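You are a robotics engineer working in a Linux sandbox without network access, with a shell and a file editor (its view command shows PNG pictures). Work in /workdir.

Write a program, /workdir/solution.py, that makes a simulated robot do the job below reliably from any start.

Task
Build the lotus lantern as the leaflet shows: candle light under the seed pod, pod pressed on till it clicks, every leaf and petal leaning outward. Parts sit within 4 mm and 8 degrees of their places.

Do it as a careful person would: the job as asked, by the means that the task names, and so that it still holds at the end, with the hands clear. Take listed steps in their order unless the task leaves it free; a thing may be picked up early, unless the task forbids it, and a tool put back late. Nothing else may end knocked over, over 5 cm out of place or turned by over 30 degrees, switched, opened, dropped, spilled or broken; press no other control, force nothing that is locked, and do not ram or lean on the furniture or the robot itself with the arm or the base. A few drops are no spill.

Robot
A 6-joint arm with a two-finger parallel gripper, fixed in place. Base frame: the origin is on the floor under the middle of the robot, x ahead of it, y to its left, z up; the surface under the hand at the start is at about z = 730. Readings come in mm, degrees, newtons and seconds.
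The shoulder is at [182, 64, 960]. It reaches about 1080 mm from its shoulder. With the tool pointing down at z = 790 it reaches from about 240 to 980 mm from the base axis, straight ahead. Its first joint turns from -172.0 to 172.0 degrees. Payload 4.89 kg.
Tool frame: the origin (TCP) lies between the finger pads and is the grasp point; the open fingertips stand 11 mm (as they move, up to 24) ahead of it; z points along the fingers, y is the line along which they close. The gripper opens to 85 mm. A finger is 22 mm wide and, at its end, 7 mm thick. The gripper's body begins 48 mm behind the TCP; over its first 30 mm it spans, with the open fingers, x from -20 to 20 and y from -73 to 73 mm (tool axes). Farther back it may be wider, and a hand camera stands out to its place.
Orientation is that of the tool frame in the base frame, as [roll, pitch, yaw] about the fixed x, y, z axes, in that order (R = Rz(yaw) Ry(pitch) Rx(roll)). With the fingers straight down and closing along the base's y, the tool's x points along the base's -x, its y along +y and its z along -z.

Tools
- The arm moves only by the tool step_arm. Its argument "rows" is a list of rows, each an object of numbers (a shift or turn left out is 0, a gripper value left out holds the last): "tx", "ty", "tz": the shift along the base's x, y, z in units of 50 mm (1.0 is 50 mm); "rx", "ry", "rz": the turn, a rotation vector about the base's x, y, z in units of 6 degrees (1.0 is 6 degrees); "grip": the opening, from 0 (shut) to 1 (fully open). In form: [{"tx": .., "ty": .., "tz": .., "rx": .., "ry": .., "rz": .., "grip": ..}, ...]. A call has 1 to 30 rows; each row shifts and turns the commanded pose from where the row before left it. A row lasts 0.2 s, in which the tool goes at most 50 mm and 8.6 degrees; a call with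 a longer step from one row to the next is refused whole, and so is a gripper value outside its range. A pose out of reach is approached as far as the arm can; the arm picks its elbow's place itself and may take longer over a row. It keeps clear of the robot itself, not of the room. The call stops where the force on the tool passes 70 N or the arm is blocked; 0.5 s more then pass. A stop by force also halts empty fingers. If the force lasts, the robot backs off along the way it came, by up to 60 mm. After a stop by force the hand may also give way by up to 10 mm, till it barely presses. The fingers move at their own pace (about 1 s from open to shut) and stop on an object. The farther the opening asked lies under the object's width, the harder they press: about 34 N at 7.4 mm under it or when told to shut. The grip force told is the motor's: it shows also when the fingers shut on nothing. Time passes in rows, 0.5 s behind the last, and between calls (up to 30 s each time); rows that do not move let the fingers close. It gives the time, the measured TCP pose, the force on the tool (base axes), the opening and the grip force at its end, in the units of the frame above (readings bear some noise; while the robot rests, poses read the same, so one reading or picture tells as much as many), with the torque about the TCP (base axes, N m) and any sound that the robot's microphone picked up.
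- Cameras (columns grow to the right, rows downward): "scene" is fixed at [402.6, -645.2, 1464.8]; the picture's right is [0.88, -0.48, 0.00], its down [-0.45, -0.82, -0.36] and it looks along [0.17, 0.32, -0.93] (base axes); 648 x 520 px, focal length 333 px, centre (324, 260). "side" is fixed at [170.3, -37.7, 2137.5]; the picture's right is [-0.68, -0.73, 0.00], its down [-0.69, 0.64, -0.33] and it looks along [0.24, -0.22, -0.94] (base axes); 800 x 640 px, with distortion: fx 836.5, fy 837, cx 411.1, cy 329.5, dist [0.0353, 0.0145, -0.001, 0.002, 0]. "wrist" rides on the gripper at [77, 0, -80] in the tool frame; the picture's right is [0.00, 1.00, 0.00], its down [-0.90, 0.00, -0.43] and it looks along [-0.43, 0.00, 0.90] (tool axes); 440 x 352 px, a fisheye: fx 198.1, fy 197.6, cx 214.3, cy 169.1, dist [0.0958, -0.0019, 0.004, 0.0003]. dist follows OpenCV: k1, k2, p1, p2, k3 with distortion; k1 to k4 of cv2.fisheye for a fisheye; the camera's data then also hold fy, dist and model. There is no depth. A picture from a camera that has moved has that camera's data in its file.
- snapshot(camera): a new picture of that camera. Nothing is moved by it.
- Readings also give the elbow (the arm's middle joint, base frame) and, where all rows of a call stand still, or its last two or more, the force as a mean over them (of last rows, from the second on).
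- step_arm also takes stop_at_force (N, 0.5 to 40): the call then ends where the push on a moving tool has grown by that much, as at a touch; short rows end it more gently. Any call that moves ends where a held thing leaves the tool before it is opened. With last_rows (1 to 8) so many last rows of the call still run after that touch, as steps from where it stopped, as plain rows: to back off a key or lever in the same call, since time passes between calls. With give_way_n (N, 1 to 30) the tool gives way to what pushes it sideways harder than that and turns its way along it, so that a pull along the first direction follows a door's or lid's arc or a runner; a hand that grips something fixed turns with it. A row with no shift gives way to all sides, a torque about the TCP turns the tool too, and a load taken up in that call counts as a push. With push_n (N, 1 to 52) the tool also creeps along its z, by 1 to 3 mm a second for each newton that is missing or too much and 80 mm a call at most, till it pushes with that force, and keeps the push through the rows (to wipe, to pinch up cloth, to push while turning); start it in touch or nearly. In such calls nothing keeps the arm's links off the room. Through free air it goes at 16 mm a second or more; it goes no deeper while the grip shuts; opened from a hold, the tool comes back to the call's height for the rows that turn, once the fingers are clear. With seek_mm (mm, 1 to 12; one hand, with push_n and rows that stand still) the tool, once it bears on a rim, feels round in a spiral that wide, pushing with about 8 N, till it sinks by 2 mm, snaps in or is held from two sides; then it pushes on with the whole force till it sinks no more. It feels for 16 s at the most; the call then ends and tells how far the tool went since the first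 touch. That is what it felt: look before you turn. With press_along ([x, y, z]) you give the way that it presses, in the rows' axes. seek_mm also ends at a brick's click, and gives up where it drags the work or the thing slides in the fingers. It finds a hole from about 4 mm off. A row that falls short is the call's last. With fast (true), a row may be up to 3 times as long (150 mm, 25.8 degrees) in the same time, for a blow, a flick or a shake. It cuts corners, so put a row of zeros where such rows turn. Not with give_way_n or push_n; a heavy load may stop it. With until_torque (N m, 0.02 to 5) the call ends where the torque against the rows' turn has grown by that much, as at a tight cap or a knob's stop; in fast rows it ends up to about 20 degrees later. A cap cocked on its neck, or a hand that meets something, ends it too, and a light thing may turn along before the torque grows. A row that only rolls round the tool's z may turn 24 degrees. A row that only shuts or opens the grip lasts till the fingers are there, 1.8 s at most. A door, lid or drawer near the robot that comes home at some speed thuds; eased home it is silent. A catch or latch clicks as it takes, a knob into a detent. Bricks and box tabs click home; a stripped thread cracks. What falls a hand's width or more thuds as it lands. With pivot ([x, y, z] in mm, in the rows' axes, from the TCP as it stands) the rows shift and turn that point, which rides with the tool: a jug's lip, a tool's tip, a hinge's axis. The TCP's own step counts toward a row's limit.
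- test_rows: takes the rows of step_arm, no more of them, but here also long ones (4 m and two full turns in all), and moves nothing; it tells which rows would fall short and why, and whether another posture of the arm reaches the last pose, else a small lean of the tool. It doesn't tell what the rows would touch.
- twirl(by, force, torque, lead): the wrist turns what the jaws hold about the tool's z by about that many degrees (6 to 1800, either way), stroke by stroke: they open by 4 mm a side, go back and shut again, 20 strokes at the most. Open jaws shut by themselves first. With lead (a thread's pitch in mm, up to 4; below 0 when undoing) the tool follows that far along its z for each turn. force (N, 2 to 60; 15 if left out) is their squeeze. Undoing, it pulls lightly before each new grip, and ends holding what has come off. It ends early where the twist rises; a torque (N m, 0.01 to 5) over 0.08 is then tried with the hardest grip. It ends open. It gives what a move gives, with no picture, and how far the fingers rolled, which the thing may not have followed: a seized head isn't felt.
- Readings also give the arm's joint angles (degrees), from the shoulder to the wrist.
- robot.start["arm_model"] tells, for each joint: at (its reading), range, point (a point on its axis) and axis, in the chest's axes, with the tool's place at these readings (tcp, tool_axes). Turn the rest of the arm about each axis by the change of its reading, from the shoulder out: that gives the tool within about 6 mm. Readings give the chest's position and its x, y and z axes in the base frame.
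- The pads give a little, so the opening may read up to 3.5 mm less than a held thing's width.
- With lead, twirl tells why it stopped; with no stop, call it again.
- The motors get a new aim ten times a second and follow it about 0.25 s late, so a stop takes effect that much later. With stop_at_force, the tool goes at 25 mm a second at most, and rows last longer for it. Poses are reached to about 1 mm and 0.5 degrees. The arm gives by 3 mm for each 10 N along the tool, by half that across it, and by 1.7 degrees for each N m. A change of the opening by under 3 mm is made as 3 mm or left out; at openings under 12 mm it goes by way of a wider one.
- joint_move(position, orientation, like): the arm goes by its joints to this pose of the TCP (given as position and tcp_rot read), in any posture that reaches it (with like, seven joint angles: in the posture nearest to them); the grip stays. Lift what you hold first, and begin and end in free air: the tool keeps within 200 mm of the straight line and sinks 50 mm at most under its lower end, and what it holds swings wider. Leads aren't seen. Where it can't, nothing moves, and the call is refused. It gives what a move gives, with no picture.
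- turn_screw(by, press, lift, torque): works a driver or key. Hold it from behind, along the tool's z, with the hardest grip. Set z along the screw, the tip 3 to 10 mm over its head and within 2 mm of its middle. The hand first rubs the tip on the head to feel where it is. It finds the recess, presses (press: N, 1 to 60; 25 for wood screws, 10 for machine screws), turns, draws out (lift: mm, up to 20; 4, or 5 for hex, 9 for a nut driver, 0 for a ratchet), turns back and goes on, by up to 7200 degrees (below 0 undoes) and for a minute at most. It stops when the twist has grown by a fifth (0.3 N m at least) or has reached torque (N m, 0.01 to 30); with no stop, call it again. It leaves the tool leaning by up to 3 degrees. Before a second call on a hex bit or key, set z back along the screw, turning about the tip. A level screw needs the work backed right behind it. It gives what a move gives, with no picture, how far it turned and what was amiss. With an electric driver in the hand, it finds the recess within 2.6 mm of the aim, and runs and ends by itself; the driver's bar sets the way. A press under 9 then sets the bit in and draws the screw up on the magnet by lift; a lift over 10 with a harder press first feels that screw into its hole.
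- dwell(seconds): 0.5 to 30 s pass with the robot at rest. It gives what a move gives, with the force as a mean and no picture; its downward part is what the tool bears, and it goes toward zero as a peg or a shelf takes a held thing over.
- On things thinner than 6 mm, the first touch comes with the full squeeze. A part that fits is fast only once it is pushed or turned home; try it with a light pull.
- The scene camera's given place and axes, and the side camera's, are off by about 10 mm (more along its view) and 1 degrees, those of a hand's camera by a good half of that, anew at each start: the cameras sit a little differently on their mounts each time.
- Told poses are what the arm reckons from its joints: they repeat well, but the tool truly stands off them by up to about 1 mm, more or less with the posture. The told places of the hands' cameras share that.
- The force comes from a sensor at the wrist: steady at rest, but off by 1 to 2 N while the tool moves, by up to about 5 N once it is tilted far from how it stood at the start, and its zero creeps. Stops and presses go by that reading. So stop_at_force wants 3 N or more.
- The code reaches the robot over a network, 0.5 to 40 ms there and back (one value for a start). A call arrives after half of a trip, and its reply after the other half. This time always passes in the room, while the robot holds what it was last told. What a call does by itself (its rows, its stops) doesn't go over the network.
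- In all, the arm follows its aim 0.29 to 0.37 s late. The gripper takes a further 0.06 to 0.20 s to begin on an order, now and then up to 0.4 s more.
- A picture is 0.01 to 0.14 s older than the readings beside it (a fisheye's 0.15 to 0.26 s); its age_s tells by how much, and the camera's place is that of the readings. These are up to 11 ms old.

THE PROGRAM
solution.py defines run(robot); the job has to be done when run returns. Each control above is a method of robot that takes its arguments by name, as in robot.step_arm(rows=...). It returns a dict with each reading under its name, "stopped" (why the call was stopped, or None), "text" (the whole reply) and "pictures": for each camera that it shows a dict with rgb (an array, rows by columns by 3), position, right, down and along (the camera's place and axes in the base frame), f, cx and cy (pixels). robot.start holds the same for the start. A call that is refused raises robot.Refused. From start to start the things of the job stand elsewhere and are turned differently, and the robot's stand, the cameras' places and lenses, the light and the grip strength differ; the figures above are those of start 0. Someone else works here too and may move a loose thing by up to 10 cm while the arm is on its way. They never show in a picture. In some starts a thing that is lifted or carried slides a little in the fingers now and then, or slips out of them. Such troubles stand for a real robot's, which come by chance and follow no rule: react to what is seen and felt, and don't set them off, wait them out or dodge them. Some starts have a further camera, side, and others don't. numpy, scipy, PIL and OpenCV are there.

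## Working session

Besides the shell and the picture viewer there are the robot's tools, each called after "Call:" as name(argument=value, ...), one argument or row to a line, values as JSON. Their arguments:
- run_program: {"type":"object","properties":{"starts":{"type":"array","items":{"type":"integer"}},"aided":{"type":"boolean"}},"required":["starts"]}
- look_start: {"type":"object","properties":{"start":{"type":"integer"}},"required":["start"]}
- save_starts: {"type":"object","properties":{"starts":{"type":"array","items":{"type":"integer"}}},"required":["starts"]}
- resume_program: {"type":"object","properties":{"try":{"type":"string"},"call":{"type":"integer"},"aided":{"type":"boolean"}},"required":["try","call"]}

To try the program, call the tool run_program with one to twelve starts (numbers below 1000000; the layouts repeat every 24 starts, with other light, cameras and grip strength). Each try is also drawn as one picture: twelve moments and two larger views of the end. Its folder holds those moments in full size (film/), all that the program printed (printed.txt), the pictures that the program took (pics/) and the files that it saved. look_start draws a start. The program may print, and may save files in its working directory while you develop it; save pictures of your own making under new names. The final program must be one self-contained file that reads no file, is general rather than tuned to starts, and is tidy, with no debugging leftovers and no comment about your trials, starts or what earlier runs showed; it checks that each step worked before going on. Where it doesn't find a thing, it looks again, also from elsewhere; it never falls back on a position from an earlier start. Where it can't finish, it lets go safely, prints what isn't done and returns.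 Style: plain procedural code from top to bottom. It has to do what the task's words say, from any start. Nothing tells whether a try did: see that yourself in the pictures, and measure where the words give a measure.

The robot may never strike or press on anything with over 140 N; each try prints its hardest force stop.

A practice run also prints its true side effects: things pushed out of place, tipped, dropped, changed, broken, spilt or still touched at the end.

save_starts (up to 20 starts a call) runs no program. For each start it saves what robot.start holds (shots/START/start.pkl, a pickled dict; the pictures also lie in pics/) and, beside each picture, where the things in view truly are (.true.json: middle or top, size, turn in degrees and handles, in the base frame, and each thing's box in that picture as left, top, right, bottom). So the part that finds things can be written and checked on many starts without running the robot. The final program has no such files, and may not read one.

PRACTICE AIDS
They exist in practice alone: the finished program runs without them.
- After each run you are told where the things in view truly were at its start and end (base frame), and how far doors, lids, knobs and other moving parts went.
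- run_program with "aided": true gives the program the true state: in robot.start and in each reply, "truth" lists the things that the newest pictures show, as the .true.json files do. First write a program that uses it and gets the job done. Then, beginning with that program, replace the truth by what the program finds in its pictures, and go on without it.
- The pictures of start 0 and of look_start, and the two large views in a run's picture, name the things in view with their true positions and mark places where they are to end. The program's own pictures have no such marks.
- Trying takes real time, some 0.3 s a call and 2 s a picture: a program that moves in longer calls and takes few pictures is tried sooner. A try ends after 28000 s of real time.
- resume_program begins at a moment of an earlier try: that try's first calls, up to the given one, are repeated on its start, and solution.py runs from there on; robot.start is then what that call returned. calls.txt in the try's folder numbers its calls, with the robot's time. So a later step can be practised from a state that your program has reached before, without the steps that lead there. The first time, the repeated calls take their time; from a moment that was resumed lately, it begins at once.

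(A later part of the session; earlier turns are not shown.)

```bash
cd /workdir; cat src/g_look.py
```

```text
# ---------------------------------------------------------------- getting about

HAND_BALLS = np.vstack([grid([0], [-47, -24, 0, 24, 47], [8, -14], [16]), grid([0], [-56, -20, 20, 56], [-40, -70], [24]),
                        (0, 0, -115, 56), np.r_[CAMERA_BALLS[0], 34]])
AIR = 14.0  # the least room for moves through the air
LOW_FLOOR, HIGH_FLOOR = TABLE + 48, TABLE + 112  # the hand keeps above these: when it knows the bench, and when not


def air_room(job, tools):
    """How far the hand and its load stay from everything at these tool poses."""
    balls = HAND_BALLS
    if job["load"]:
        cloud = apply(job["load"][1], SHAPES[job["load"][0]]["cloud"][::25])
        balls = np.vstack([balls, np.c_[cloud, np.full(len(cloud), 4.0)]])
    centres = apply_all(tools, balls[:, :3])
    away = np.minimum(job["tall"].query(centres, distance_upper_bound=75)[0], centres[..., 2] - job["floor"])
    return (away - balls[:, 3]).min(-1)


def raised(pose, level):
    """The pose lifted to a level, and drawn toward the middle of the arm's range where it has to be."""
    pose = shift(z=max(level - pose[2, 3], 0)) @ pose
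    outward = (posture(pose)[2][-1] - AXIS) * (1, 1, 0)
    for _ in range(12):
        if posture(pose)[1] < 1:
            pose = shift(*8 * np.sign(550 - np.linalg.norm(outward)) * unit(outward)) @ pose
    return pose


def route(job, goal):
    """A low and clear way to the goal: up, across and down. A load is kept over the bench and beside the lantern."""
    start, best = job["aim"], (np.inf, None)
    for rise in range(0, 361, 30):
        ends = [raised(pose, min(start[2, 3], goal[2, 3]) + rise) for pose in (start, goal)]
        for bow in (0, 0.2, -0.2, 0.45, -0.45):
            if rise + 100 * abs(bow) >= best[0]:
                break
            tools = sweep(*ends, bow)
            cost = rise + 100 * abs(bow) + 100 * max(AIR - air_room(job, tools).min(), 0)
            cost += 300 * max(1 - arm_room(job, tools).min(), 0)
            if job["load"]:
                cost += 20 * np.sum(np.linalg.norm(tools[:, :2, 3] - job["base"][:2, 3], axis=1) < 140)
                cost += 60 * np.sum(job["table"].find_simplex(tools[:, :2, 3]) < 0)
            best = min(best, (cost, tools), key=lambda each: each[0])
    tools = best[1]
    up, down = line(start, tools[0], 40), line(tools[-1], goal, 35)
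    return up * (not np.allclose(start, tools[0])) + list(tools[1:]) + down * (not np.allclose(goal, tools[-1]))


def travel(job, goal, opening=None):
    return send(job, route(job, goal), opening, rest=2)


# ---------------------------------------------------------------- looking

def look(job):
    """A wrist picture. The arm rests in free air for it, so its reading also corrects the reckoned aim."""
    aim, tool = job["aim"], job["tool"]
    job["aim"] = nudge(aim, aim[:3, 3], 0.4 * np.r_[(tool - aim)[:3, 3], turn_between(aim, tool)])
    view = make_view(job["robot"].snapshot(camera="wrist")["pictures"]["wrist"])
    view.update(tool=tool, width=job["width"])
    mount(job, view)
    return read_colours(job, view) if "wood" in job else view


def viewing_pose(job, point, direction, distance, facing):
    """A free pose from which the wrist camera sees a point from about that direction and distance."""
    spin, down, aside, farther, swerve = grid(np.arange(0, 360, 20), [2, 14, 24], [-22, 0, 22], [1, 1.15, 1.4, 1.7, 2.2],
                                              [0, 0.3, -0.3, 0.7, 1.2]).T
    toward = unit(unit(direction) + np.outer(swerve, unit((AXIS - point) * (1, 1, 0))))
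    level = motions(np.outer(spin + (facing or heading(job["aim"][:3, 0])), np.eye(6)[5])) @ turn(x=180)
    sight = unit(np.c_[-np.tan(np.radians(down)), np.tan(np.radians(aside)), np.ones(len(spin))])
    sight = np.einsum("nij,nj->ni", level[:, :3, :3], sight)
    lean = np.degrees(np.arccos(np.clip(-(sight * toward).sum(1), -1, 1)))
    steps = np.c_[point + toward * distance * farther[:, None], unit(np.cross(toward, sight)) * lean[:, None]]
    tools = motions(steps) @ level @ shift(*-job["eye"][:3, 3])
    angles, room, _ = posture(tools)
    costs = 6 * np.abs(swerve) + 6 * farther + (lean / 30) ** 2 + 99 * (room < ROOM + 3)
    if facing is None:
        costs += np.abs(angles[:, 5] - posture(job["aim"])[0][5]) / 70 + np.hypot(down - 14, aside) / 60
    else:
        costs += np.minimum(spin, 360 - spin) / 25 + np.hypot(down - 14, aside) / 15
    order = np.argsort(costs)
    for chunk in np.split(order, [20, 100, 400, 1200]):
        free = (arm_room(job, tools[chunk]) > ROOM + 3) & (air_room(job, tools[chunk]) > AIR)
        if free.any():
            return tools[chunk[free.argmax()]]
    return job["aim"]


def look_at(job, point, direction, distance, facing=None):
    travel(job, viewing_pose(job, point, direction, distance, facing), None if job["load"] else 85)
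    return look(job)


def look_around(job, point, count, slant, distance):
    """Pictures of a point from several sides."""
    sides = apply(turn(z=heading((job["aim"] @ job["eye"])[:3, 3] - point)), circle(slant, 1, count))
    return [look_at(job, point, side, distance) for side in sides]


def find_base(job):
    """Finds the base and fits the wrist camera's mounting to it. Gives the far and the near pictures, or None."""
    told = job["eye"]
    first = [make_view(picture) for name, picture in job["robot"].start["pictures"].items() if name != "side"]
    for place in 2 * spot_base(first, job["tool"][:3, 3], 900, 3):
        facing, job["eye"] = heading(AXIS - place), told
        far = [look_at(job, place, apply(turn(z=facing), (0.25, 0, 1)), 435, facing)]
        place = spot_base(far, place, 240, 1)[0]
        for side in (-150, 150):
            far.append(look_at(job, place + apply(turn(z=facing), (0, side, 0)), apply(turn(z=facing), (0.25, 0, 1)), 435, facing))
        near = [look_at(job, place + 45 * UP, apply(turn(z=facing), (x, y, 1)), 205, facing + spin - 15)
                for spin, x, y in ((-120, 0, 0), (-40, 0, 0.4), (0, 0.45, 0), (40, 0, -0.4), (120, 0, 0))]
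        if calibrate(job, near, first_base(job, near, place)) > 0.4:
            measure_wood(job, near)
            return [[read_colours(job, mount(job, view)) for view in views] for views in (far, near)]
    return None


def look_over_bench(job, stagger=0.0):
    """Pictures of the whole work place, from above anything that may stand there."""
    job["floor"], bench = HIGH_FLOOR, job["bench"]
    rows = (-200, (-330, -110, 110, 330)), (-30, (360, 180, -180, -360)), (130, (-330, -110, 110, 330))
    views = [look_at(job, apply(bench, (x - stagger, y - stagger, 0)), UP - 0.25 * bench[:3, 0], 300, heading(-bench[:3, 0]))
             for x, ys in rows for y in ys]
    job["floor"] = LOW_FLOOR
    return views


def get_bearings(job):
    """Finds the base, the leaflets, the racks and the parts. Tells whether the base is there."""
    found = find_base(job)
    if not found:
        return False
    far, near = found
    find_bench(job, far)
    note_tall_things(job)
    views = near + look_over_bench(job)
    calibrate(job, [view for view in far + views if unit((view["pose"] - job["base"])[:3, 3])[2] > 0.68])
    for view in far + views:
        mount(job, view)
    find_fixtures(job, far + views)
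    find_table(job, far + views)
    update_parts(job, views, apply(job["bench"], (-30, -40, 0)), (370, 500))
    return True


def second_look(job, views, part, **options):
    """The part as fitted to new pictures, with its merit there and the share of it that nothing hides."""
    shape = SHAPES[part["kind"]]
    others = tree_near(everything(job, part), part["centre"], 130)
    pose, quality = refine(job, views, part["kind"], part["pose"], others, **options)
    shown = np.mean([unhidden(view, apply(part["pose"], shape["hulls"][0][::5]), others) for view in views])
    merit = quality + likeness(views, shape, pose[None])[0] - oddness(shape, pose[None], job["base"])[0]
    return thing(part["kind"], pose, quality=quality, merit=merit, shown=shown)


def free_seats(job, kind):
    taken = [part.get("seat") for part in job["parts"] if part["kind"] == kind]
    return [number for number in range(COUNTS[kind]) if number not in taken]


def sits_right(job, part, number):
    """Whether a part is within the allowed distance and angle of a place in the lantern."""
    off = inverse(job["base"] @ seat(part["kind"], number)) @ part["pose"]
    outward = part["kind"] not in RINGS or off[0, 0] > 0.9
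    return outward and np.linalg.norm(apply(off, 12 * UP) - 12 * UP) < 3.8 and off[2, 2] > np.cos(np.radians(7.8))


def track_rack(job, views, rack):
    """A rack as it stands in new pictures; it is loose, and may have been moved."""
    kind, level = rack["kind"], np.diag([.5, .5, 99, 99, 99, 1])
    views, others = best_views(views, rack["centre"], 6), tree_near(job["parts"], rack["centre"], 200)
    pose, quality = refine(job, views, kind, rack["pose"], others, prior=level)
    if quality < 0.45:
        poses = level_poses(rack["pose"], np.arange(-42, 43, 6), np.arange(-42, 43, 6), np.arange(-15, 16, 3))
        poses, _ = search(views, SHAPES[kind], poses, (2, 2, 0, 0, 0, 1), 3)
        pose, quality = refine(job, views, kind, poses[0], others, prior=level)
    return thing(kind, pose) if quality >= 0.45 else rack


def update_parts(job, views, middle, half):
    """Brings the racks and the list of parts up to date for a rectangle about a place on the bench."""
    job["fixtures"][4:] = [track_rack(job, views, rack) if rack["tree"].query(middle)[0] < 0.7 * half[1] else rack
                           for rack in job["fixtures"][4:]]
    sure, doubted = [], []
    for part in job["parts"]:
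        offset = np.abs((part["centre"] - middle) @ job["bench"][:3, :2])
        if "seat" in part or (offset > np.subtract(half, 45)).any():
            sure.append(part)
            continue
        near, aside = best_views(views, part["centre"], 6), offset.max() > 20
        seen = second_look(job, near, part)
        if seen["merit"] > SURE - 0.1:
            (sure if seen["merit"] > (SURE if aside else SURE + 0.25) else doubted).append(seen)
        elif seen["shown"] < 0.5 or (aside and likeness(near, SHAPES[part["kind"]], part["pose"][None])[0] > 0.1):
            doubted.append(part)
    parts = find_parts(job, views, sure, middle, half, SURE)
    for part in doubted:
        same = [other["centre"] for other in parts if other["kind"] == part["kind"]]
        if len(same) < COUNTS[part["kind"]] and all(np.linalg.norm(part["centre"] - centre) > 25 for centre in same):
            parts.append(part)
    job["parts"] = find_parts(job, views, parts, middle, half, LIKELY)
    for part in loose_parts(job):
        for number in free_seats(job, part["kind"]):
            if part["kind"] != "pod" and sits_right(job, part, number):
                part["seat"] = number
    set_base(job, job["base"])


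def inspect(job, point):
    update_parts(job, look_around(job, point, 3, 0.42, 180), point, (160, 160))
    job["focus"], job["fresh"] = point, True


def survey(job, stagger):
    update_parts(job, look_over_bench(job, stagger), apply(job["bench"], (-40, -60, 0)), (460, 620))
    if len(job["parts"]) < sum(COUNTS.values()):
        middle = job["base"][:3, 3] + 50 * UP
        update_parts(job, look_around(job, middle, 5, 0.7, 230), middle, (200, 200))


def set_base(job, base):
    """Notes the base's pose; the parts that sit in it go with it."""
    seated = [(part["kind"], part["seat"]) for part in job["parts"] if "seat" in part]
    job["base"] = base if base[:3, 0] @ job["base"][:3, 0] > 0 else base @ turn(z=180)
    job["parts"] = loose_parts(job) + lantern(job, seated)
    note_tall_things(job)


def track_base(job, views):
    """Fits the base's place and turn to the socket rims that still show. Tells whether it is seen there."""
    base, held, moved = job["base"], np.diag([1, 1, 999, 999, 999, 2.0]), np.zeros(6)
    load = [thing(job["load"][0], job["tool"] @ job["load"][1])] if job["load"] else []
    others = tree_near(job["parts"] + load, base[:3, 3] + 80 * UP, 190)
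    shown = np.concatenate([unhidden(view, apply(base, SOCKET_EDGES[0]), others) for view in views])
    for reach in (3.0, 2.0, 1.5, 1.5):
        points, rates, misses, weights = (np.concatenate(each) for each in zip(*[rim_edges(view, base, reach) for view in views]))
        step = solve(motion_rows(points, rates, base[:3, 3]), misses, weights * shown, 0.3 * reach, held, -held @ moved)
        base, moved = nudge(base, base[:3, 3], step), moved + step
    quality = np.sum(weights * shown * (np.abs(misses) < 0.7)) / max(shown.sum(), 30)
    if quality > 0.3:
        set_base(job, base)
    return quality > 0.3


def find_base_again(job):
    views, base = look_around(job, job["base"][:3, 3] + 45 * UP, 3, 0.25, 240), job["base"]
    if track_base(job, views):
        return True
    for view in views:
        set_base(job, guess_base(view, base[:3, 3], 105))
        if track_base(job, views):
            return True
        set_base(job, base)
    return False


def see_load(job, view, margin=0.0):
    """Fits the held part's pose in the hand to a picture, if that beats the known pose by the margin. Gives the quality.

    A white petal's rim is too vague to tell its distance from the camera, so that is left as it is.
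    """
    (kind, held), tool = job["load"], view["tool"]
    shape, known = SHAPES[kind], tool @ held
    others, pivot = tree_near(job["parts"], known[:3, 3], 130), apply(held, shape["grip"])
    blind = np.r_[unit(pivot - job["eye"][:3, 3]), 0, 0, 0] * (kind == "white")
    prior = np.vstack([np.diag([1.2, 2, 1.2] + ([0.6, 0.3, 0.6] if kind in RINGS else [5, 2, 5])), 10 * blind])
    prior = prior @ np.kron(np.eye(2), tool[:3, :3].T)
    kept = refine(job, [view], kind, known, others, (1.5,), 8 * prior)[1]
    fits = [refine(job, [view], kind, known, others, prior=prior)]
    if kind in RINGS and fits[0][1] < 0.9:
        steps = grid(np.arange(-9, 10, 3), [0], np.arange(-4, 9, 4), [-12, 0, 12], np.arange(-40, 41, 8), [-12, 0, 12])
        steps -= np.outer(steps @ blind, blind)
        poses = tool @ about(pivot, motions(steps)) @ held
        scores = likeness([view], shape, poses) - 0.002 * np.linalg.norm(steps * (3, 3, 5, 1, 1, 1), axis=1)
        starts = {*np.argsort(-scores)[:5], *[(scores + (steps[:, 4] == pitch)).argmax() for pitch in (-16, -8, 0, 8, 16)]}
        fits += [refine(job, [view], kind, poses[start], others, (5.0, 4.0, 3.0, 2.0, 1.5, 1.5), 0.6 * prior) for start in starts]
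    pose, quality = max(fits, key=lambda fit: fit[1] - 0.2 * np.tanh(gap(fit[0], known, shape["hulls"][-1]) / 8))
    if quality > 0.4 and (not margin or quality > kept + margin):
        job["load"] = kind, inverse(tool) @ pose
    return max(quality, kept)
```

```bash
cd /workdir; cat src/d_vision.py src/e_find.py
```

```text
# ---------------------------------------------------------------- pictures

def tones(rgb):
    """Logarithmic magenta-to-green, blue-to-red and brightness: light and colour casts only shift them."""
    mix = np.array([[1, -2, 1], [-1, 0, 1], [0, 1, 0]], np.float32)
    return np.log(rgb.astype(np.float32) + 10) @ mix.T


def ramp(values, low, high):
    return np.clip((values - low) / (high - low), 0, 1)


def mount(job, view):
    """Places a wrist picture by the tool's pose, and marks the pixels that the hand leaves clear."""
    view["pose"] = view["tool"] @ job["eye"]
    lit = cv2.blur(view["rgb"].max(2), (5, 5)) > 6
    clear = cv2.erode(lit.astype(np.uint8), np.ones((9, 9)), borderValue=0)
    for piece in hand_pieces(view["width"]):
        for side in (1, -1):
            pixels = project(view, corners(piece) * (1, side, 1), job["eye"])
            cv2.fillConvexPoly(clear, cv2.convexHull(np.round(pixels).astype(np.int32)), 0)
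    view["clear"] = cv2.erode(clear, np.ones((5, 5)))
    return view


def cross_lines(view, points, tangents, outward):
    """For points of an outline: their pixels, the way out across it, and its pixels per mm along x, y and z."""
    pixels = project(view, points + np.vstack([np.zeros(3), np.eye(3) * 0.1])[:, None])
    slopes = np.moveaxis(pixels[1:] - pixels[0], 0, -1) * 10
    along = unit(np.einsum("nij,nj->ni", slopes, tangents))
    normals = along[:, ::-1] * (1, -1)
    rates = np.einsum("ni,nij->nj", normals, slopes)
    sign = np.sign((rates * outward).sum(1))[:, None]
    return pixels[0], normals * sign, rates * sign


def profiles(view, pixels, normals, offsets):
    """The colours at offsets along each normal."""
    spots = (pixels[:, None] + normals[:, None] * offsets[..., None]).astype(np.float32)
    if not spots.size:
        return np.zeros(spots.shape[:2] + (3,), np.float32)
    return cv2.remap(view["rgb"], spots, None, cv2.INTER_CUBIC).astype(np.float32)


def peaks(scores, offsets):
    """Where each row of scores is highest, between the steps, and how high."""
    best = np.clip(scores.argmax(1), 1, len(offsets) - 2)
    before, top, after = (scores[np.arange(len(best)), best + k] for k in (-1, 0, 1))
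    between = np.clip(0.5 * (after - before) / np.maximum(2 * top - before - after, 1e-6), -1, 1)
    return offsets[best] + between * (offsets[1] - offsets[0]), top * (top >= np.maximum(before, after))


def motion_rows(points, rates, centre):
    """How a small shift and a turn about the centre move outline points across the outline."""
    return np.c_[rates, np.radians(np.cross(points - centre, rates))]


def solve(rows, misses, weights, noise, held_rows, held_misses):
    """The step that best makes up for the misses; those far beyond the noise count for little."""
    step = np.zeros(rows.shape[1])
    for _ in range(4):
        trust = weights / (1 + ((misses - rows @ step) / noise) ** 2)
        step = np.linalg.solve((rows.T * trust) @ rows + held_rows.T @ held_rows,
                               (rows.T * trust) @ misses + held_rows.T @ held_misses)
    return step


def nudge(pose, centre, step):
    return shift(*step[:3]) @ about(centre, turn(*step[3:6])) @ pose


# ---------------------------------------------------------------- the base

def top_view(view, image, middle, half, pitch):
    """The image laid on the level square about a point, and the places of its cells."""
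    steps = np.arange(-half, half + 0.1, pitch)
    cells = (middle + grid(steps, steps, [0])).reshape(len(steps), len(steps), 3)
    return sample(image, project(view, cells)), cells


def spot_base(views, middle, half, count):
    """Likely places of the base: green discs of its size with plain bench around them."""
    radius = np.hypot(*np.mgrid[-30:31, -30:31]) * 4
    disc, band = radius < 86, (radius > 96) & (radius < 120)
    total = 0
    for view in views:
        rgb, cells = top_view(view, view["rgb"], np.r_[middle[:2], TABLE + 18], half, 4.0)
        tone, lit = tones(rgb), rgb.sum(2) > 45
        tone -= np.median(tone[lit & (np.linalg.norm(cells - middle, axis=2) < 600)], axis=0)
        green = lit & (tone[..., 1] - tone[..., 0] > 0.6) & (tone[..., 0] < -0.2)
        score = cv2.filter2D(green.astype(np.float32), -1, disc / disc.sum() - band / band.sum(), borderType=0)
        total = total + score * (2 if view["fisheye"] else 1)
    places = []
    for _ in range(count):
        places.append(cells[np.unravel_index(total.argmax(), total.shape)] - 18 * UP)
        total[np.linalg.norm(cells - places[-1], axis=2) < 150] = -9
    return places


def goldness(rgb):
    return rgb[..., 0].astype(np.float32) - 0.5 * rgb[..., 2].astype(np.float32)


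def guess_base(view, place, reach):
    """The pose near a place that lays the most socket rims on gold."""
    points, _, outward = SOCKET_EDGES
    gold = np.log(np.maximum(goldness(view["rgb"]), 0) + 25)
    gold = cv2.GaussianBlur(gold, (0, 0), 1.2) - cv2.GaussianBlur(gold, (0, 0), 5)
    pose = shift(*place)
    for span, pitch, angles in ((reach, 2.5, np.arange(0, 180, 3.0)), (2.1, 0.7, np.arange(-3, 3.1, 0.75))):
        steps = np.arange(-span, span + 0.1, pitch)
        offsets = grid(steps, steps, [0])
        scores = np.array([sample(gold, project(view, apply(pose @ turn(z=angle), (points - 1.4 * outward)[::3])
                                                + offsets[:, None])).mean(1) for angle in angles])
        angle, offset = np.unravel_index(scores.argmax(), scores.shape)
        pose = shift(*offsets[offset]) @ pose @ turn(z=angles[angle])
    return pose


def rim_edges(view, base, reach):
    """The golden rims' edges in a picture: model points, their rates, how far off they are seen, and weights."""
    points, tangents, outward = SOCKET_EDGES
    points = apply(base, points)
    pixels, normals, rates = cross_lines(view, points, tangents @ base[:3, :3].T, outward @ base[:3, :3].T)
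    offsets = np.arange(-reach - 0.5, reach + 0.6, 0.25)
    gold = goldness(profiles(view, pixels, normals, offsets))
    misses, strength = peaks(gold[:, :-4] - gold[:, 4:], offsets[2:-2])
    return points, rates, misses, ramp(strength, 6, 20) * sample(view["clear"], pixels)


def first_base(job, views, place):
    """Finds the base in each picture by itself, and takes the pose that most of them agree on."""
    guesses = [guess_base(view, place, 25) for view in views]
    doubled = np.exp(2j * np.radians([heading(guess[:3, 0]) for guess in guesses]))
    usual = doubled[np.abs(doubled[:, None] - doubled).sum(1).argmin()]
    middle = np.median([guess[:3, 3] for guess in guesses], axis=0)
    job["base"] = shift(*middle) @ turn(z=np.degrees(np.angle(usual)) / 2)
    return [guess if guess[:3, 0] @ job["base"][:3, 0] > 0 else guess @ turn(z=180) for guess in guesses]


def calibrate(job, views, guesses=()):
    """Fits the base's pose and the wrist camera's mounting to the pictures. Tells how well they agree."""
    held, moved = np.diag([.01, .01, 2, 30, 30, .01, .2, .2, .2, 1, 1, 1]), np.zeros(12)
    for reach in (10.0,) * bool(guesses) + (2.5, 2.5, 2.5, 1.5, 1.5, 1.5):
        rows, misses, weights = [], [], []
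        points = apply(job["base"], SOCKET_EDGES[0])
        for number, view in enumerate(views):
            seen, rates, miss, weight = rim_edges(view, guesses[number] if reach > 5 else job["base"], min(reach, 2.5))
            own = motion_rows(apply(inverse(view["pose"]), points), rates @ view["pose"][:3, :3], 0)
            rows.append(np.c_[motion_rows(points, rates, job["base"][:3, 3]), -own])
            misses.append(miss + ((seen - points) * rates).sum(1))
            weights.append(weight * (np.abs(seen - points).max() < 25))
        misses, weights = np.concatenate(misses), np.concatenate(weights)
        step = solve(np.vstack(rows), misses, weights, 0.3 * reach, held, -held @ moved)
        moved += step
        job["base"] = nudge(job["base"], job["base"][:3, 3], step)
        job["eye"] = job["eye"] @ shift(*step[6:9]) @ turn(*step[9:])
        for view in views:
            view["pose"] = view["tool"] @ job["eye"]
    return np.mean(weights * (np.abs(misses) < 0.6))


# ---------------------------------------------------------------- finding things

WOOD = np.array([140.0, 106.0, 78.0])  # the bench's colour in neutral light
SURE, LIKELY = 1.1, 0.8  # merits with which a part counts as found
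TINTS = {"green": (-0.7, 1.0, -0.3), "pink": (0.6, -1.2, 0.6), "white": (-0.6, 0.0, 1.0),
         "candle": (0.7, -1.2, 0.3), "pod": (0.0, 0.7, -0.9)} | dict.fromkeys(RACKS, (-0.2, 0.0, 0.0))


def measure_wood(job, views):
    """The bench's colour around the base; all other colours are judged against it."""
    spots = apply(job["base"], np.vstack([circle(radius, 0, 90) for radius in range(110, 300, 20)]))
    colours = [sample(view["rgb"], project(view, spots))[sample(view["clear"], project(view, spots)) > 0] for view in views]
    job["wood"] = np.median(tones(np.vstack(colours)), axis=0)
    job["balance"] = (WOOD / np.median(np.vstack(colours), axis=0)).astype(np.float32)


def read_colours(job, view):
    """Adds a map for each colour: 100 where the picture has it, -100 where it hasn't, 0 where it can't tell."""
    magenta, blue, light = np.moveaxis(tones(cv2.GaussianBlur(view["rgb"], (0, 0), 0.6)) - job["wood"], -1, 0)
    wood = ramp(np.abs(magenta), 0.16, 0.08) * ramp(np.abs(blue), 0.26, 0.16) * ramp(light, -0.9, -0.6)
    bench = light[wood * view["clear"] > 0.9]
    light = light - (np.percentile(bench, 45) if len(bench) > 2000 else 0)
    pale = ramp(blue, 0.13, 0.26) * ramp(np.abs(magenta - 0.05), 0.3, 0.15) * ramp(light, -0.65, -0.35)
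    shares = {"green": ramp(magenta - 0.5 * light, -0.5, -0.9) * ramp(blue - 0.5 * magenta, 0.35, 0.5),
              "pink": ramp(magenta, 0.11, 0.24) * ramp(blue, -0.35, -0.15) * ramp(light, -1.0, -0.7),
              "white": pale * ramp(np.abs(magenta - 0.05), 0.2, 0.1) * ramp(light, -0.35, -0.05),
              "yellow": ramp(magenta, -0.12, -0.25) * ramp(blue - 0.5 * magenta, 0.36, 0.24) * ramp(light, -1.0, -0.7),
              "red": ramp(magenta, 0.2, 0.4) * ramp(blue, -0.03, -0.15),
              "dark": ramp(light, -0.3, -0.7) * ramp(np.abs(magenta), 0.4, 0.2),
              "board": 0.5 + wood * np.clip(light - 0.1, -0.5, 0.5), "wood": wood, "pale": pale,
              "edge": cv2.blur(ramp(cv2.morphologyEx(light, cv2.MORPH_GRADIENT, np.ones((3, 3))), 0.04, 0.16), (3, 3))}
    view["maps"] = {name: ((200 * share - 100) * view["clear"]).astype(np.int16) for name, share in shares.items()}
    return view


def motions(steps):
    """Many motions at once, each from a shift and a rotation vector."""
    poses = np.tile(np.eye(4), (len(steps), 1, 1))
    poses[:, :3, :3] = Rotation.from_rotvec(steps[:, 3:], degrees=True).as_matrix()
    poses[:, :3, 3] = steps[:, :3]
    return poses


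def apply_all(poses, points):
    return points @ np.swapaxes(poses[..., :3, :3], -1, -2) + poses[..., None, :3, 3]


def best_views(views, point, count):
    """The pictures that show a place nearest and most freely."""
    around = point + circle(28, 0, 8)
    worth = np.array([sample(view["clear"], project(view, around)).mean() ** 2
                      / np.linalg.norm(view["pose"][:3, 3] - point) for view in views])
    return [views[k] for k in np.argsort(-worth)[:min(count, max(3, np.sum(worth > 0.3 * worth.max())))]]


def likeness(views, shape, poses):
    """For each pose, how well the thing's pattern of colours lies on the pictures: 1 at the best."""
    total, pattern = np.zeros(len(poses)), shape["pattern"]
    for colour, weight, points in pattern:
        points = apply_all(poses, points).astype(np.float32)
        for view in views:
            total += weight * sample(view["maps"][colour], project(view, points)).mean(1)
    return total / (100 * max(len(views), 1) * sum(abs(weight) for _, weight, _ in pattern))


def oddness(shape, poses, base):
    """How unlikely it is that a part rests like that: sunk into the bench, in the air beside the lantern, or oddly tipped."""
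    lowest = apply_all(poses, np.vstack([hull[::1 + len(hull) // 16] for hull in shape["hulls"]]))[..., 2].min(1) - TABLE
    upright = np.maximum(poses[:, 2, :3] @ shape["rest"][2, :3], poses[:, 2, 2])
    aside = ramp(np.linalg.norm(poses[:, :2, 3] - base[:2, 3], axis=1), 120, 170)
    return ramp(lowest, -1, -40) + 0.04 * ramp(lowest, 2, 12) + aside * ramp(lowest, 16, 200) + 0.08 * ramp(upright, 1, 0)


def search(views, shape, poses, spread, keep, base=None):
    """Improves the most likely of the poses by ever smaller random steps. Gives poses and scores, the best first."""
    chance = np.random.default_rng(1)

    def rate(trials):
        return likeness(views, shape, trials) - (0 if base is None else oddness(shape, trials, base))

    scores, marks, chosen = rate(poses), apply_all(poses, shape["cloud"][::len(shape["cloud"]) // 8]), []
    for _ in range(keep):
        chosen.append(scores.argmax())
        scores[np.abs(marks - marks[chosen[-1]]).max((1, 2)) < 8 * spread[0]] -= 9
    poses = poses[chosen]
    for size in 0.8 ** np.arange(10):
        steps = chance.normal(size=(24, 6)) * spread * size
        steps = np.vstack([steps, -steps])
        centres = np.array([shift(*apply(pose, shape["centre"])) for pose in poses])
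        trials = centres[:, None] @ motions(steps) @ (inverse(centres) @ poses)[:, None]
        order = np.argsort(-rate(trials.reshape(-1, 4, 4)).reshape(keep, -1), axis=1)
        poses = centres @ motions(np.array([.35, .25, .17, .13, .1]) @ steps[order[:, :5]]) @ inverse(centres) @ poses
    scores = rate(poses)
    return poses[np.argsort(-scores)], np.sort(scores)[::-1]


def level_poses(frame, xs, ys, angles):
    return frame @ motions(grid(xs, ys, [0], [0], [0], angles))


def thing(kind, pose, **more):
    cloud = apply(pose, SHAPES[kind]["cloud"])
    return {"kind": kind, "pose": pose, "cloud": cloud, "tree": cKDTree(cloud),
            "centre": apply(pose, SHAPES[kind]["centre"]), **more}


def find_bench(job, views):
    """The frame of the work place: at the base, with x toward the leaflet. Tells how well the leaflet is seen."""
    poses = np.vstack([level_poses(job["base"] @ turn(z=angle), np.arange(100, 320, 12), np.arange(-120, 121, 30), [0])
                       for angle in range(0, 360, 6)])
    poses, scores = search(views, SHAPES["leaflet"], poses, (5, 12, 0, 0, 0, 2), 3)
    job["bench"] = shift(*job["base"][:3, 3]) @ turn(z=heading(poses[0][:3, 0]))
    job["fixtures"] = [thing("leaflet", poses[0])]
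    return scores[0]


def find_fixture(views, kind, poses):
    """A fixed thing, at or near the best of many poses."""
    scores = np.zeros(len(poses))
    _, patches = np.unique(np.round((poses[:, :2, 3] - poses[0, :2, 3]) / 120), axis=0, return_inverse=True)
    for patch in range(patches.max() + 1):
        within = patches.ravel() == patch
        scores[within] = likeness(best_views(views, poses[within, :3, 3].mean(0), 5), SHAPES[kind], poses[within])
    poses = poses[np.argsort(-scores)[:100]]
    poses, _ = search(best_views(views, poses[0][:3, 3], 8), SHAPES[kind], poses, (3, 4, 0, 0, 0, 1.2), 4)
    return thing(kind, poses[0])


def find_fixtures(job, views):
    """The leaflet, the leaflet and the stand of the kit beside it, the wall, and the three racks."""
    leaflet, bench = job["fixtures"][0]["pose"], job["bench"]
    theirs = find_fixture(views, "leaflet", level_poses(leaflet, [0], np.r_[-900:-440:15, 440:900:15], [0]))
    side = np.sign(apply(inverse(bench), theirs["centre"])[1])
    stand = find_fixture(views, "stand", level_poses(bench, np.arange(-60, 61, 3), side * np.arange(380, 580, 3), [0]))
    wall = thing("wall", stand["pose"] @ shift(y=-side * STAND_TO_WALL))
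    job["fixtures"] = [find_fixture(views, "leaflet", leaflet[None]), theirs, stand, wall]
    poses = level_poses(bench, np.arange(-100, 101, 7), np.arange(-420, 421, 10), np.arange(-12, 13, 4))
    for kind in RACKS:
        for other in job["fixtures"]:
            poses = poses[other["tree"].query(poses[:, :3, 3], distance_upper_bound=25)[0] > 25]
        job["fixtures"].append(find_fixture(views, kind, poses))


def find_table(job, views):
    """The bare places on the bench this side of the other kit, and the stretch of the bench that they span."""
    cells, theirs = grid(np.arange(-560, 480, 8), np.arange(-680, 681, 8), [0]), job["fixtures"][2]["centre"]
    cells = apply(job["bench"], cells[cells[:, 1] / apply(inverse(job["bench"]), theirs)[1] < 1.05]).astype(np.float32)
    job["bare"] = cKDTree(cells[chart(views, cells, ["wood"])[0] > 0.2])
    job["table"] = Delaunay(cv2.convexHull(job["bare"].data[:, :2].astype(np.float32))[:, 0])


def silhouette(view, corners, pitch):
    """Points along the outline of a convex body in a picture, with the ways along it and out of it."""
    ends = corners[cv2.convexHull(project(view, corners).astype(np.float32), returnPoints=False)[:, 0]]
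    ways = np.roll(ends, -1, 0) - ends
    lengths = np.linalg.norm(ways, axis=1)
    marks = np.arange(pitch / 2, lengths.sum(), pitch)
    side = np.searchsorted(np.cumsum(lengths), marks)
    points = ends[side] + unit(ways[side]) * (marks - (np.cumsum(lengths) - lengths)[side])[:, None]
    outward = unit(np.cross(ways[side], points - view["pose"][:3, 3]))
    return points, unit(ways[side]), outward * np.sign(((points - corners.mean(0)) * outward).sum(1))[:, None]


def beside(view, points, corners, margin):
    """Which of the points show outside a convex body's outline, by some pixels."""
    outline = cv2.convexHull(project(view, corners).astype(np.float32))
    return np.array([cv2.pointPolygonTest(outline, pixel, True) < -margin for pixel in project(view, points)], bool)


def unhidden(view, points, others):
    """Which of the points no other thing hides from the camera; others is a tree of those things' points."""
    clear = sample(view["clear"], project(view, points)) > 0
    if others is None:
        return clear
    rays = points[:, None] + unit(view["pose"][:3, 3] - points)[:, None] * np.arange(4, 100, 4.0)[:, None]
    return clear & np.isinf(others.query(rays, distance_upper_bound=2.8)[0]).all(1)


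def edges(job, view, kind, pose, reach, others):
    """A part's edges in a picture: model points, their rates, how far off they are seen, weights, and their sort."""
    shape, camera = SHAPES[kind], apply(inverse(pose), view["pose"][:3, 3])
    if kind in RINGS:
        tab = shape["tab"] * (np.sign(camera[0]), 1, 1)
        free = beside(view, apply(pose, tab[0]), apply(pose, shape["rim"][0]), 2)
        lines = {"tab": tab[:, (tab[2] @ unit(camera) < 0.15) & free], "rim": shape["rim"], "rib": shape["rib"]}
        lines = {sort: (apply(pose, each[0]), *each[1:] @ pose[:3, :3].T) for sort, each in lines.items()}
    else:
        hulls = [apply(pose, hull) for hull in shape["hulls"]]
        outlines = [np.array(silhouette(view, hull, 3.5)) for hull in hulls]
        lines = {"solid": np.hstack([each[:, beside(view, each[0], other, 1)] for each, other in zip(outlines, hulls[::-1])])}
    points, tangents, outward = (np.vstack(each) for each in zip(*lines.values()))
    sorts = np.repeat(list(lines), [len(each[0]) for each in lines.values()])
    pixels, normals, rates = cross_lines(view, points, tangents, outward)
    scale = np.linalg.norm(rates, axis=1)
    shown = unhidden(view, points, others) & ((rates * outward).sum(1) > 0.3 * scale)
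    offsets, wire = np.arange(-reach, reach + 0.1, 0.25), (WIRE * scale * (sorts == "rim"))[:, None]

    def colours(extra):
        return profiles(view, pixels, normals, offsets + extra) * job["balance"]

    inner, outer = colours(-wire - 0.6) - colours(-wire + 0.6), colours(wire - 0.6) - colours(wire + 0.6)
    paler = np.maximum(outer @ TINTS["white"], 0)
    left, right = colours(-1.3), colours(1.3)
    # From close by, the wire round a white blade shows both its edges.
    both = np.sqrt(np.linalg.norm(outer, axis=2) * 0.3 + paler) + ramp(wire, 1, 1.25) * np.sqrt(np.linalg.norm(inner, axis=2) * 0.11)
    scores = {"solid": inner @ TINTS[kind],
              "tab": np.linalg.norm(outer, axis=2) * 0.4 + paler,
              "rim": both ** 2 if kind == "white" else inner @ TINTS[kind] + 0.3 * paler,
              "rib": 0.4 * (np.linalg.norm(2 * colours(0) - left - right, axis=2) - np.linalg.norm(left - right, axis=2))}
    scores = np.select([(sorts == sort)[:, None] for sort in scores], list(scores.values()))
    misses, strength = peaks(scores * (1 - 0.35 * (offsets / reach) ** 2), offsets)
    misses -= np.where(sorts == "rim", -0.29 if kind == "white" else 0.07, 0.08 * (sorts == "tab"))
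    return [each[shown] for each in (points, rates, misses, ramp(strength, 3, 10), sorts)]


def refine(job, views, kind, pose, others=None, reaches=(3.0, 2.0, 1.5, 1.5), prior=None):
    """Fits a part's edges to the pictures. Gives its pose and the share of its edges that are seen where they belong."""
    held, moved = np.diag([.1, .1, .1, .1, .1, .1]) if prior is None else prior, np.zeros(6)
    for reach in reaches:
        found = [edges(job, view, kind, pose, reach, others) for view in views]
        points, rates, misses, weights, sorts = (np.concatenate(each) for each in zip(*found))
        centre = apply(pose, SHAPES[kind]["centre"])
        rows = motion_rows(points, rates, centre)
        step = solve(rows, misses, weights, 0.25 * reach, held, -held @ moved)
        pose, moved = nudge(pose, centre, step), moved + step
    agreed = weights * ramp(np.abs(misses - rows @ step), 0.9, 0.4)
    return pose, agreed.sum() / max(len(agreed), (35 if kind in RINGS else 15) * min(len(views), 3))


def without(views, things, kind):
    """The pictures, blank where known things could be taken for a kind of part. Blades of other colours can't."""
    hulls = [apply(each["pose"], hull) for each in things
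             for hull in SHAPES[each["kind"]]["hulls"][each["kind"] in RINGS and each["kind"] != kind:]]
    colours, rest = {colour for colour, _, _ in SHAPES[kind]["pattern"]}, []
    for view in views:
        mask = np.zeros_like(view["clear"])
        for hull in hulls:
            if ((hull - view["pose"][:3, 3]) @ view["pose"][:3, 2]).min() > 0:
                cv2.fillConvexPoly(mask, cv2.convexHull(np.round(project(view, hull)).astype(np.int32)), 1)
        mask = cv2.dilate(mask, np.ones((3, 3))) > 0
        maps = {colour: np.where(mask, np.int16(-10), view["maps"][colour]) for colour in colours if mask.any()}
        rest.append(dict(view, maps=view["maps"] | maps))
    return rest


def tree_near(things, point, reach):
    clouds = [other["cloud"][np.abs(other["cloud"] - point).max(1) < reach] for other in things]
    return cKDTree(np.vstack(clouds + [np.zeros(3)]), balanced_tree=False)


def lying_poses(kind, place, count, scatter=4.0):
    """Random ways for a part to lie or stand with its middle near a place."""
    shape, chance = SHAPES[kind], np.random.default_rng(2)
    if kind in RINGS:
        ways = [(shape["rest"], 4), (shape["rest"], 20), (shape["rest"], 20), (shape["rest"], 45), (np.eye(4), 3),
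                (shape["overturned"], 4), (shape["overturned"], 35)]
    else:
        ways = [(np.eye(4), 0), (turn(y=90), 5)]
    poses = []
    for attitude, wobble in ways:
        steps = chance.normal(size=(count, 6)) * (1, 1, 1.5, 0, 0, 0) * scatter
        steps[:, 5] = np.arange(count) * 360 / count
        poses.append(motions(steps) @ motions(chance.normal(size=(count, 6)) * (0, 0, 0, wobble, wobble, 0)) @ attitude)
    return shift(*place) @ np.vstack(poses) @ shift(*-shape["centre"])


def chart(views, cells, colours):
    """For each colour, how much the pictures agree that the places have it: from -1 (not, or unseen) to 1."""
    sums, weights = -25, 0.25
    for view in views:
        pixels = project(view, cells)
        weight = np.minimum(330 / np.linalg.norm(cells - view["pose"][:3, 3].astype(np.float32), axis=-1), 1) ** 3
        sums = sums + weight * np.array([sample(view["maps"][colour], pixels) for colour in colours])
        weights = weights + weight * sample(view["clear"], pixels)
    return sums / (100 * weights)


def fit_part(job, views, kind, place, others):
    """The best pose for a part near a place, and its merit: its likeness plus the share of its edges that are seen."""
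    shape = SHAPES[kind]
    care = 1 + 2 * (np.linalg.norm(place[:2] - job["base"][:2, 3]) < 150 and any("seat" in part for part in job["parts"]))
    poses = lying_poses(kind, place, 300 * care, 7.0)
    poses, scores = search(views[:4], shape, poses, (2.5, 2.5, 2.5, 8, 8, 8), 6 * care, job["base"])
    poses = np.vstack([poses, lying_poses(kind, apply(poses[0], shape["centre"]), 200 * care, 2.5)])
    poses, scores = search(views, shape, poses, (1.5, 1.5, 1.5, 6, 6, 6), 5 * care, job["base"])
    fits = [refine(job, views, kind, pose, others) for pose in poses[scores > scores[0] - 0.08][:4 * care]]
    if kind in RINGS:
        fits += [refine(job, views, kind, pose @ flip, others)
                 for pose, _ in sorted(fits, key=lambda fit: -fit[1])[:care] for flip in shape["flips"][:care]]
    poses, qualities = (np.array(each) for each in zip(*fits))
    merits = likeness(views, shape, poses) - oddness(shape, poses, job["base"]) + qualities
    return poses[merits.argmax()], merits.max()


def maybe_drawn(job, part):
    """Whether a find may be a leaflet's edge or drawing, which can pass for a white petal."""
    spots = [apply(inverse(leaflet["pose"]), part["centre"]) for leaflet in job["fixtures"][:2]]
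    doubtful = part["kind"] == "white" and (part["merit"] < SURE or part["cloud"][:, 2].min() > TABLE + 5)
    return doubtful and any(x > -20 and abs(y) < LEAFLET_HALF_WIDTH + 25 for x, y, _ in spots)


def find_parts(job, views, known, middle, half, least):
    """Adds to the known parts those that show with the least merit, in a rectangle about a place on the bench."""
    parts = list(known)
    if len(parts) == sum(COUNTS.values()):
        return parts
    axes = [np.arange(-h, h + 1, 6.0) for h in half] + [np.r_[6:80:11, 88:140:16]]
    frame = shift(*middle[:2], TABLE) @ turn(z=heading(job["bench"][:3, 0]))
    cells = apply(frame, grid(*axes)).astype(np.float32).reshape(*map(len, axes), 3)
    possible = (job["table"].find_simplex(cells[..., :2]) >= 0) & (np.linalg.norm(cells[..., :2] - AXIS[:2], axis=-1) > 220)
    for leaflet in job["fixtures"][:2]:
        x, y, _ = np.moveaxis(apply(inverse(leaflet["pose"] @ turn(y=LEAFLET_LEAN)), cells), -1, 0)
        possible &= (x < -3 - 10 * (cells[..., 2] > TABLE + 20)) | (np.abs(y) > LEAFLET_HALF_WIDTH)
    possible &= (cells[..., 2] < TABLE + 90) | (np.linalg.norm(cells[..., :2] - job["base"][:2, 3], axis=-1) < 150)
    for kind, count in COUNTS.items():
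        wanted, found = count - sum(part["kind"] == kind for part in parts), []
        if wanted <= 0:
            continue
        colour = SHAPES[kind]["pattern"][0][0]
        hints = without(views, parts + job["fixtures"][:2] * (kind == "white"), kind)
        shares = cv2.GaussianBlur(chart(hints, cells, [colour])[0], (0, 0), SHAPES[kind]["width"] / 30)
        shares[~possible] = -1
        trials = 0
        while shares.max() > -0.3 and trials < 2 * wanted + 3 and sum(part["merit"] > SURE for part in found) < wanted:
            place = cells[np.unravel_index(shares.argmax(), shares.shape)].astype(float)
            shares[np.linalg.norm((cells - place) * (1, 1, 0.7), axis=-1) < 20] = -1
            near = without(best_views(views, place, 6), parts + found, kind)
            if chart(near, place + circle(6, 0, 6), [colour]).mean() > -0.05:
                trials += 1
                pose, merit = fit_part(job, near, kind, place, tree_near(parts + found + job["fixtures"], place, 130))
                part = thing(kind, pose, merit=merit)
                if merit > least and not maybe_drawn(job, part):
                    found.append(part)
        parts += sorted(found, key=lambda part: -part["merit"])[:wanted]
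    return parts
```

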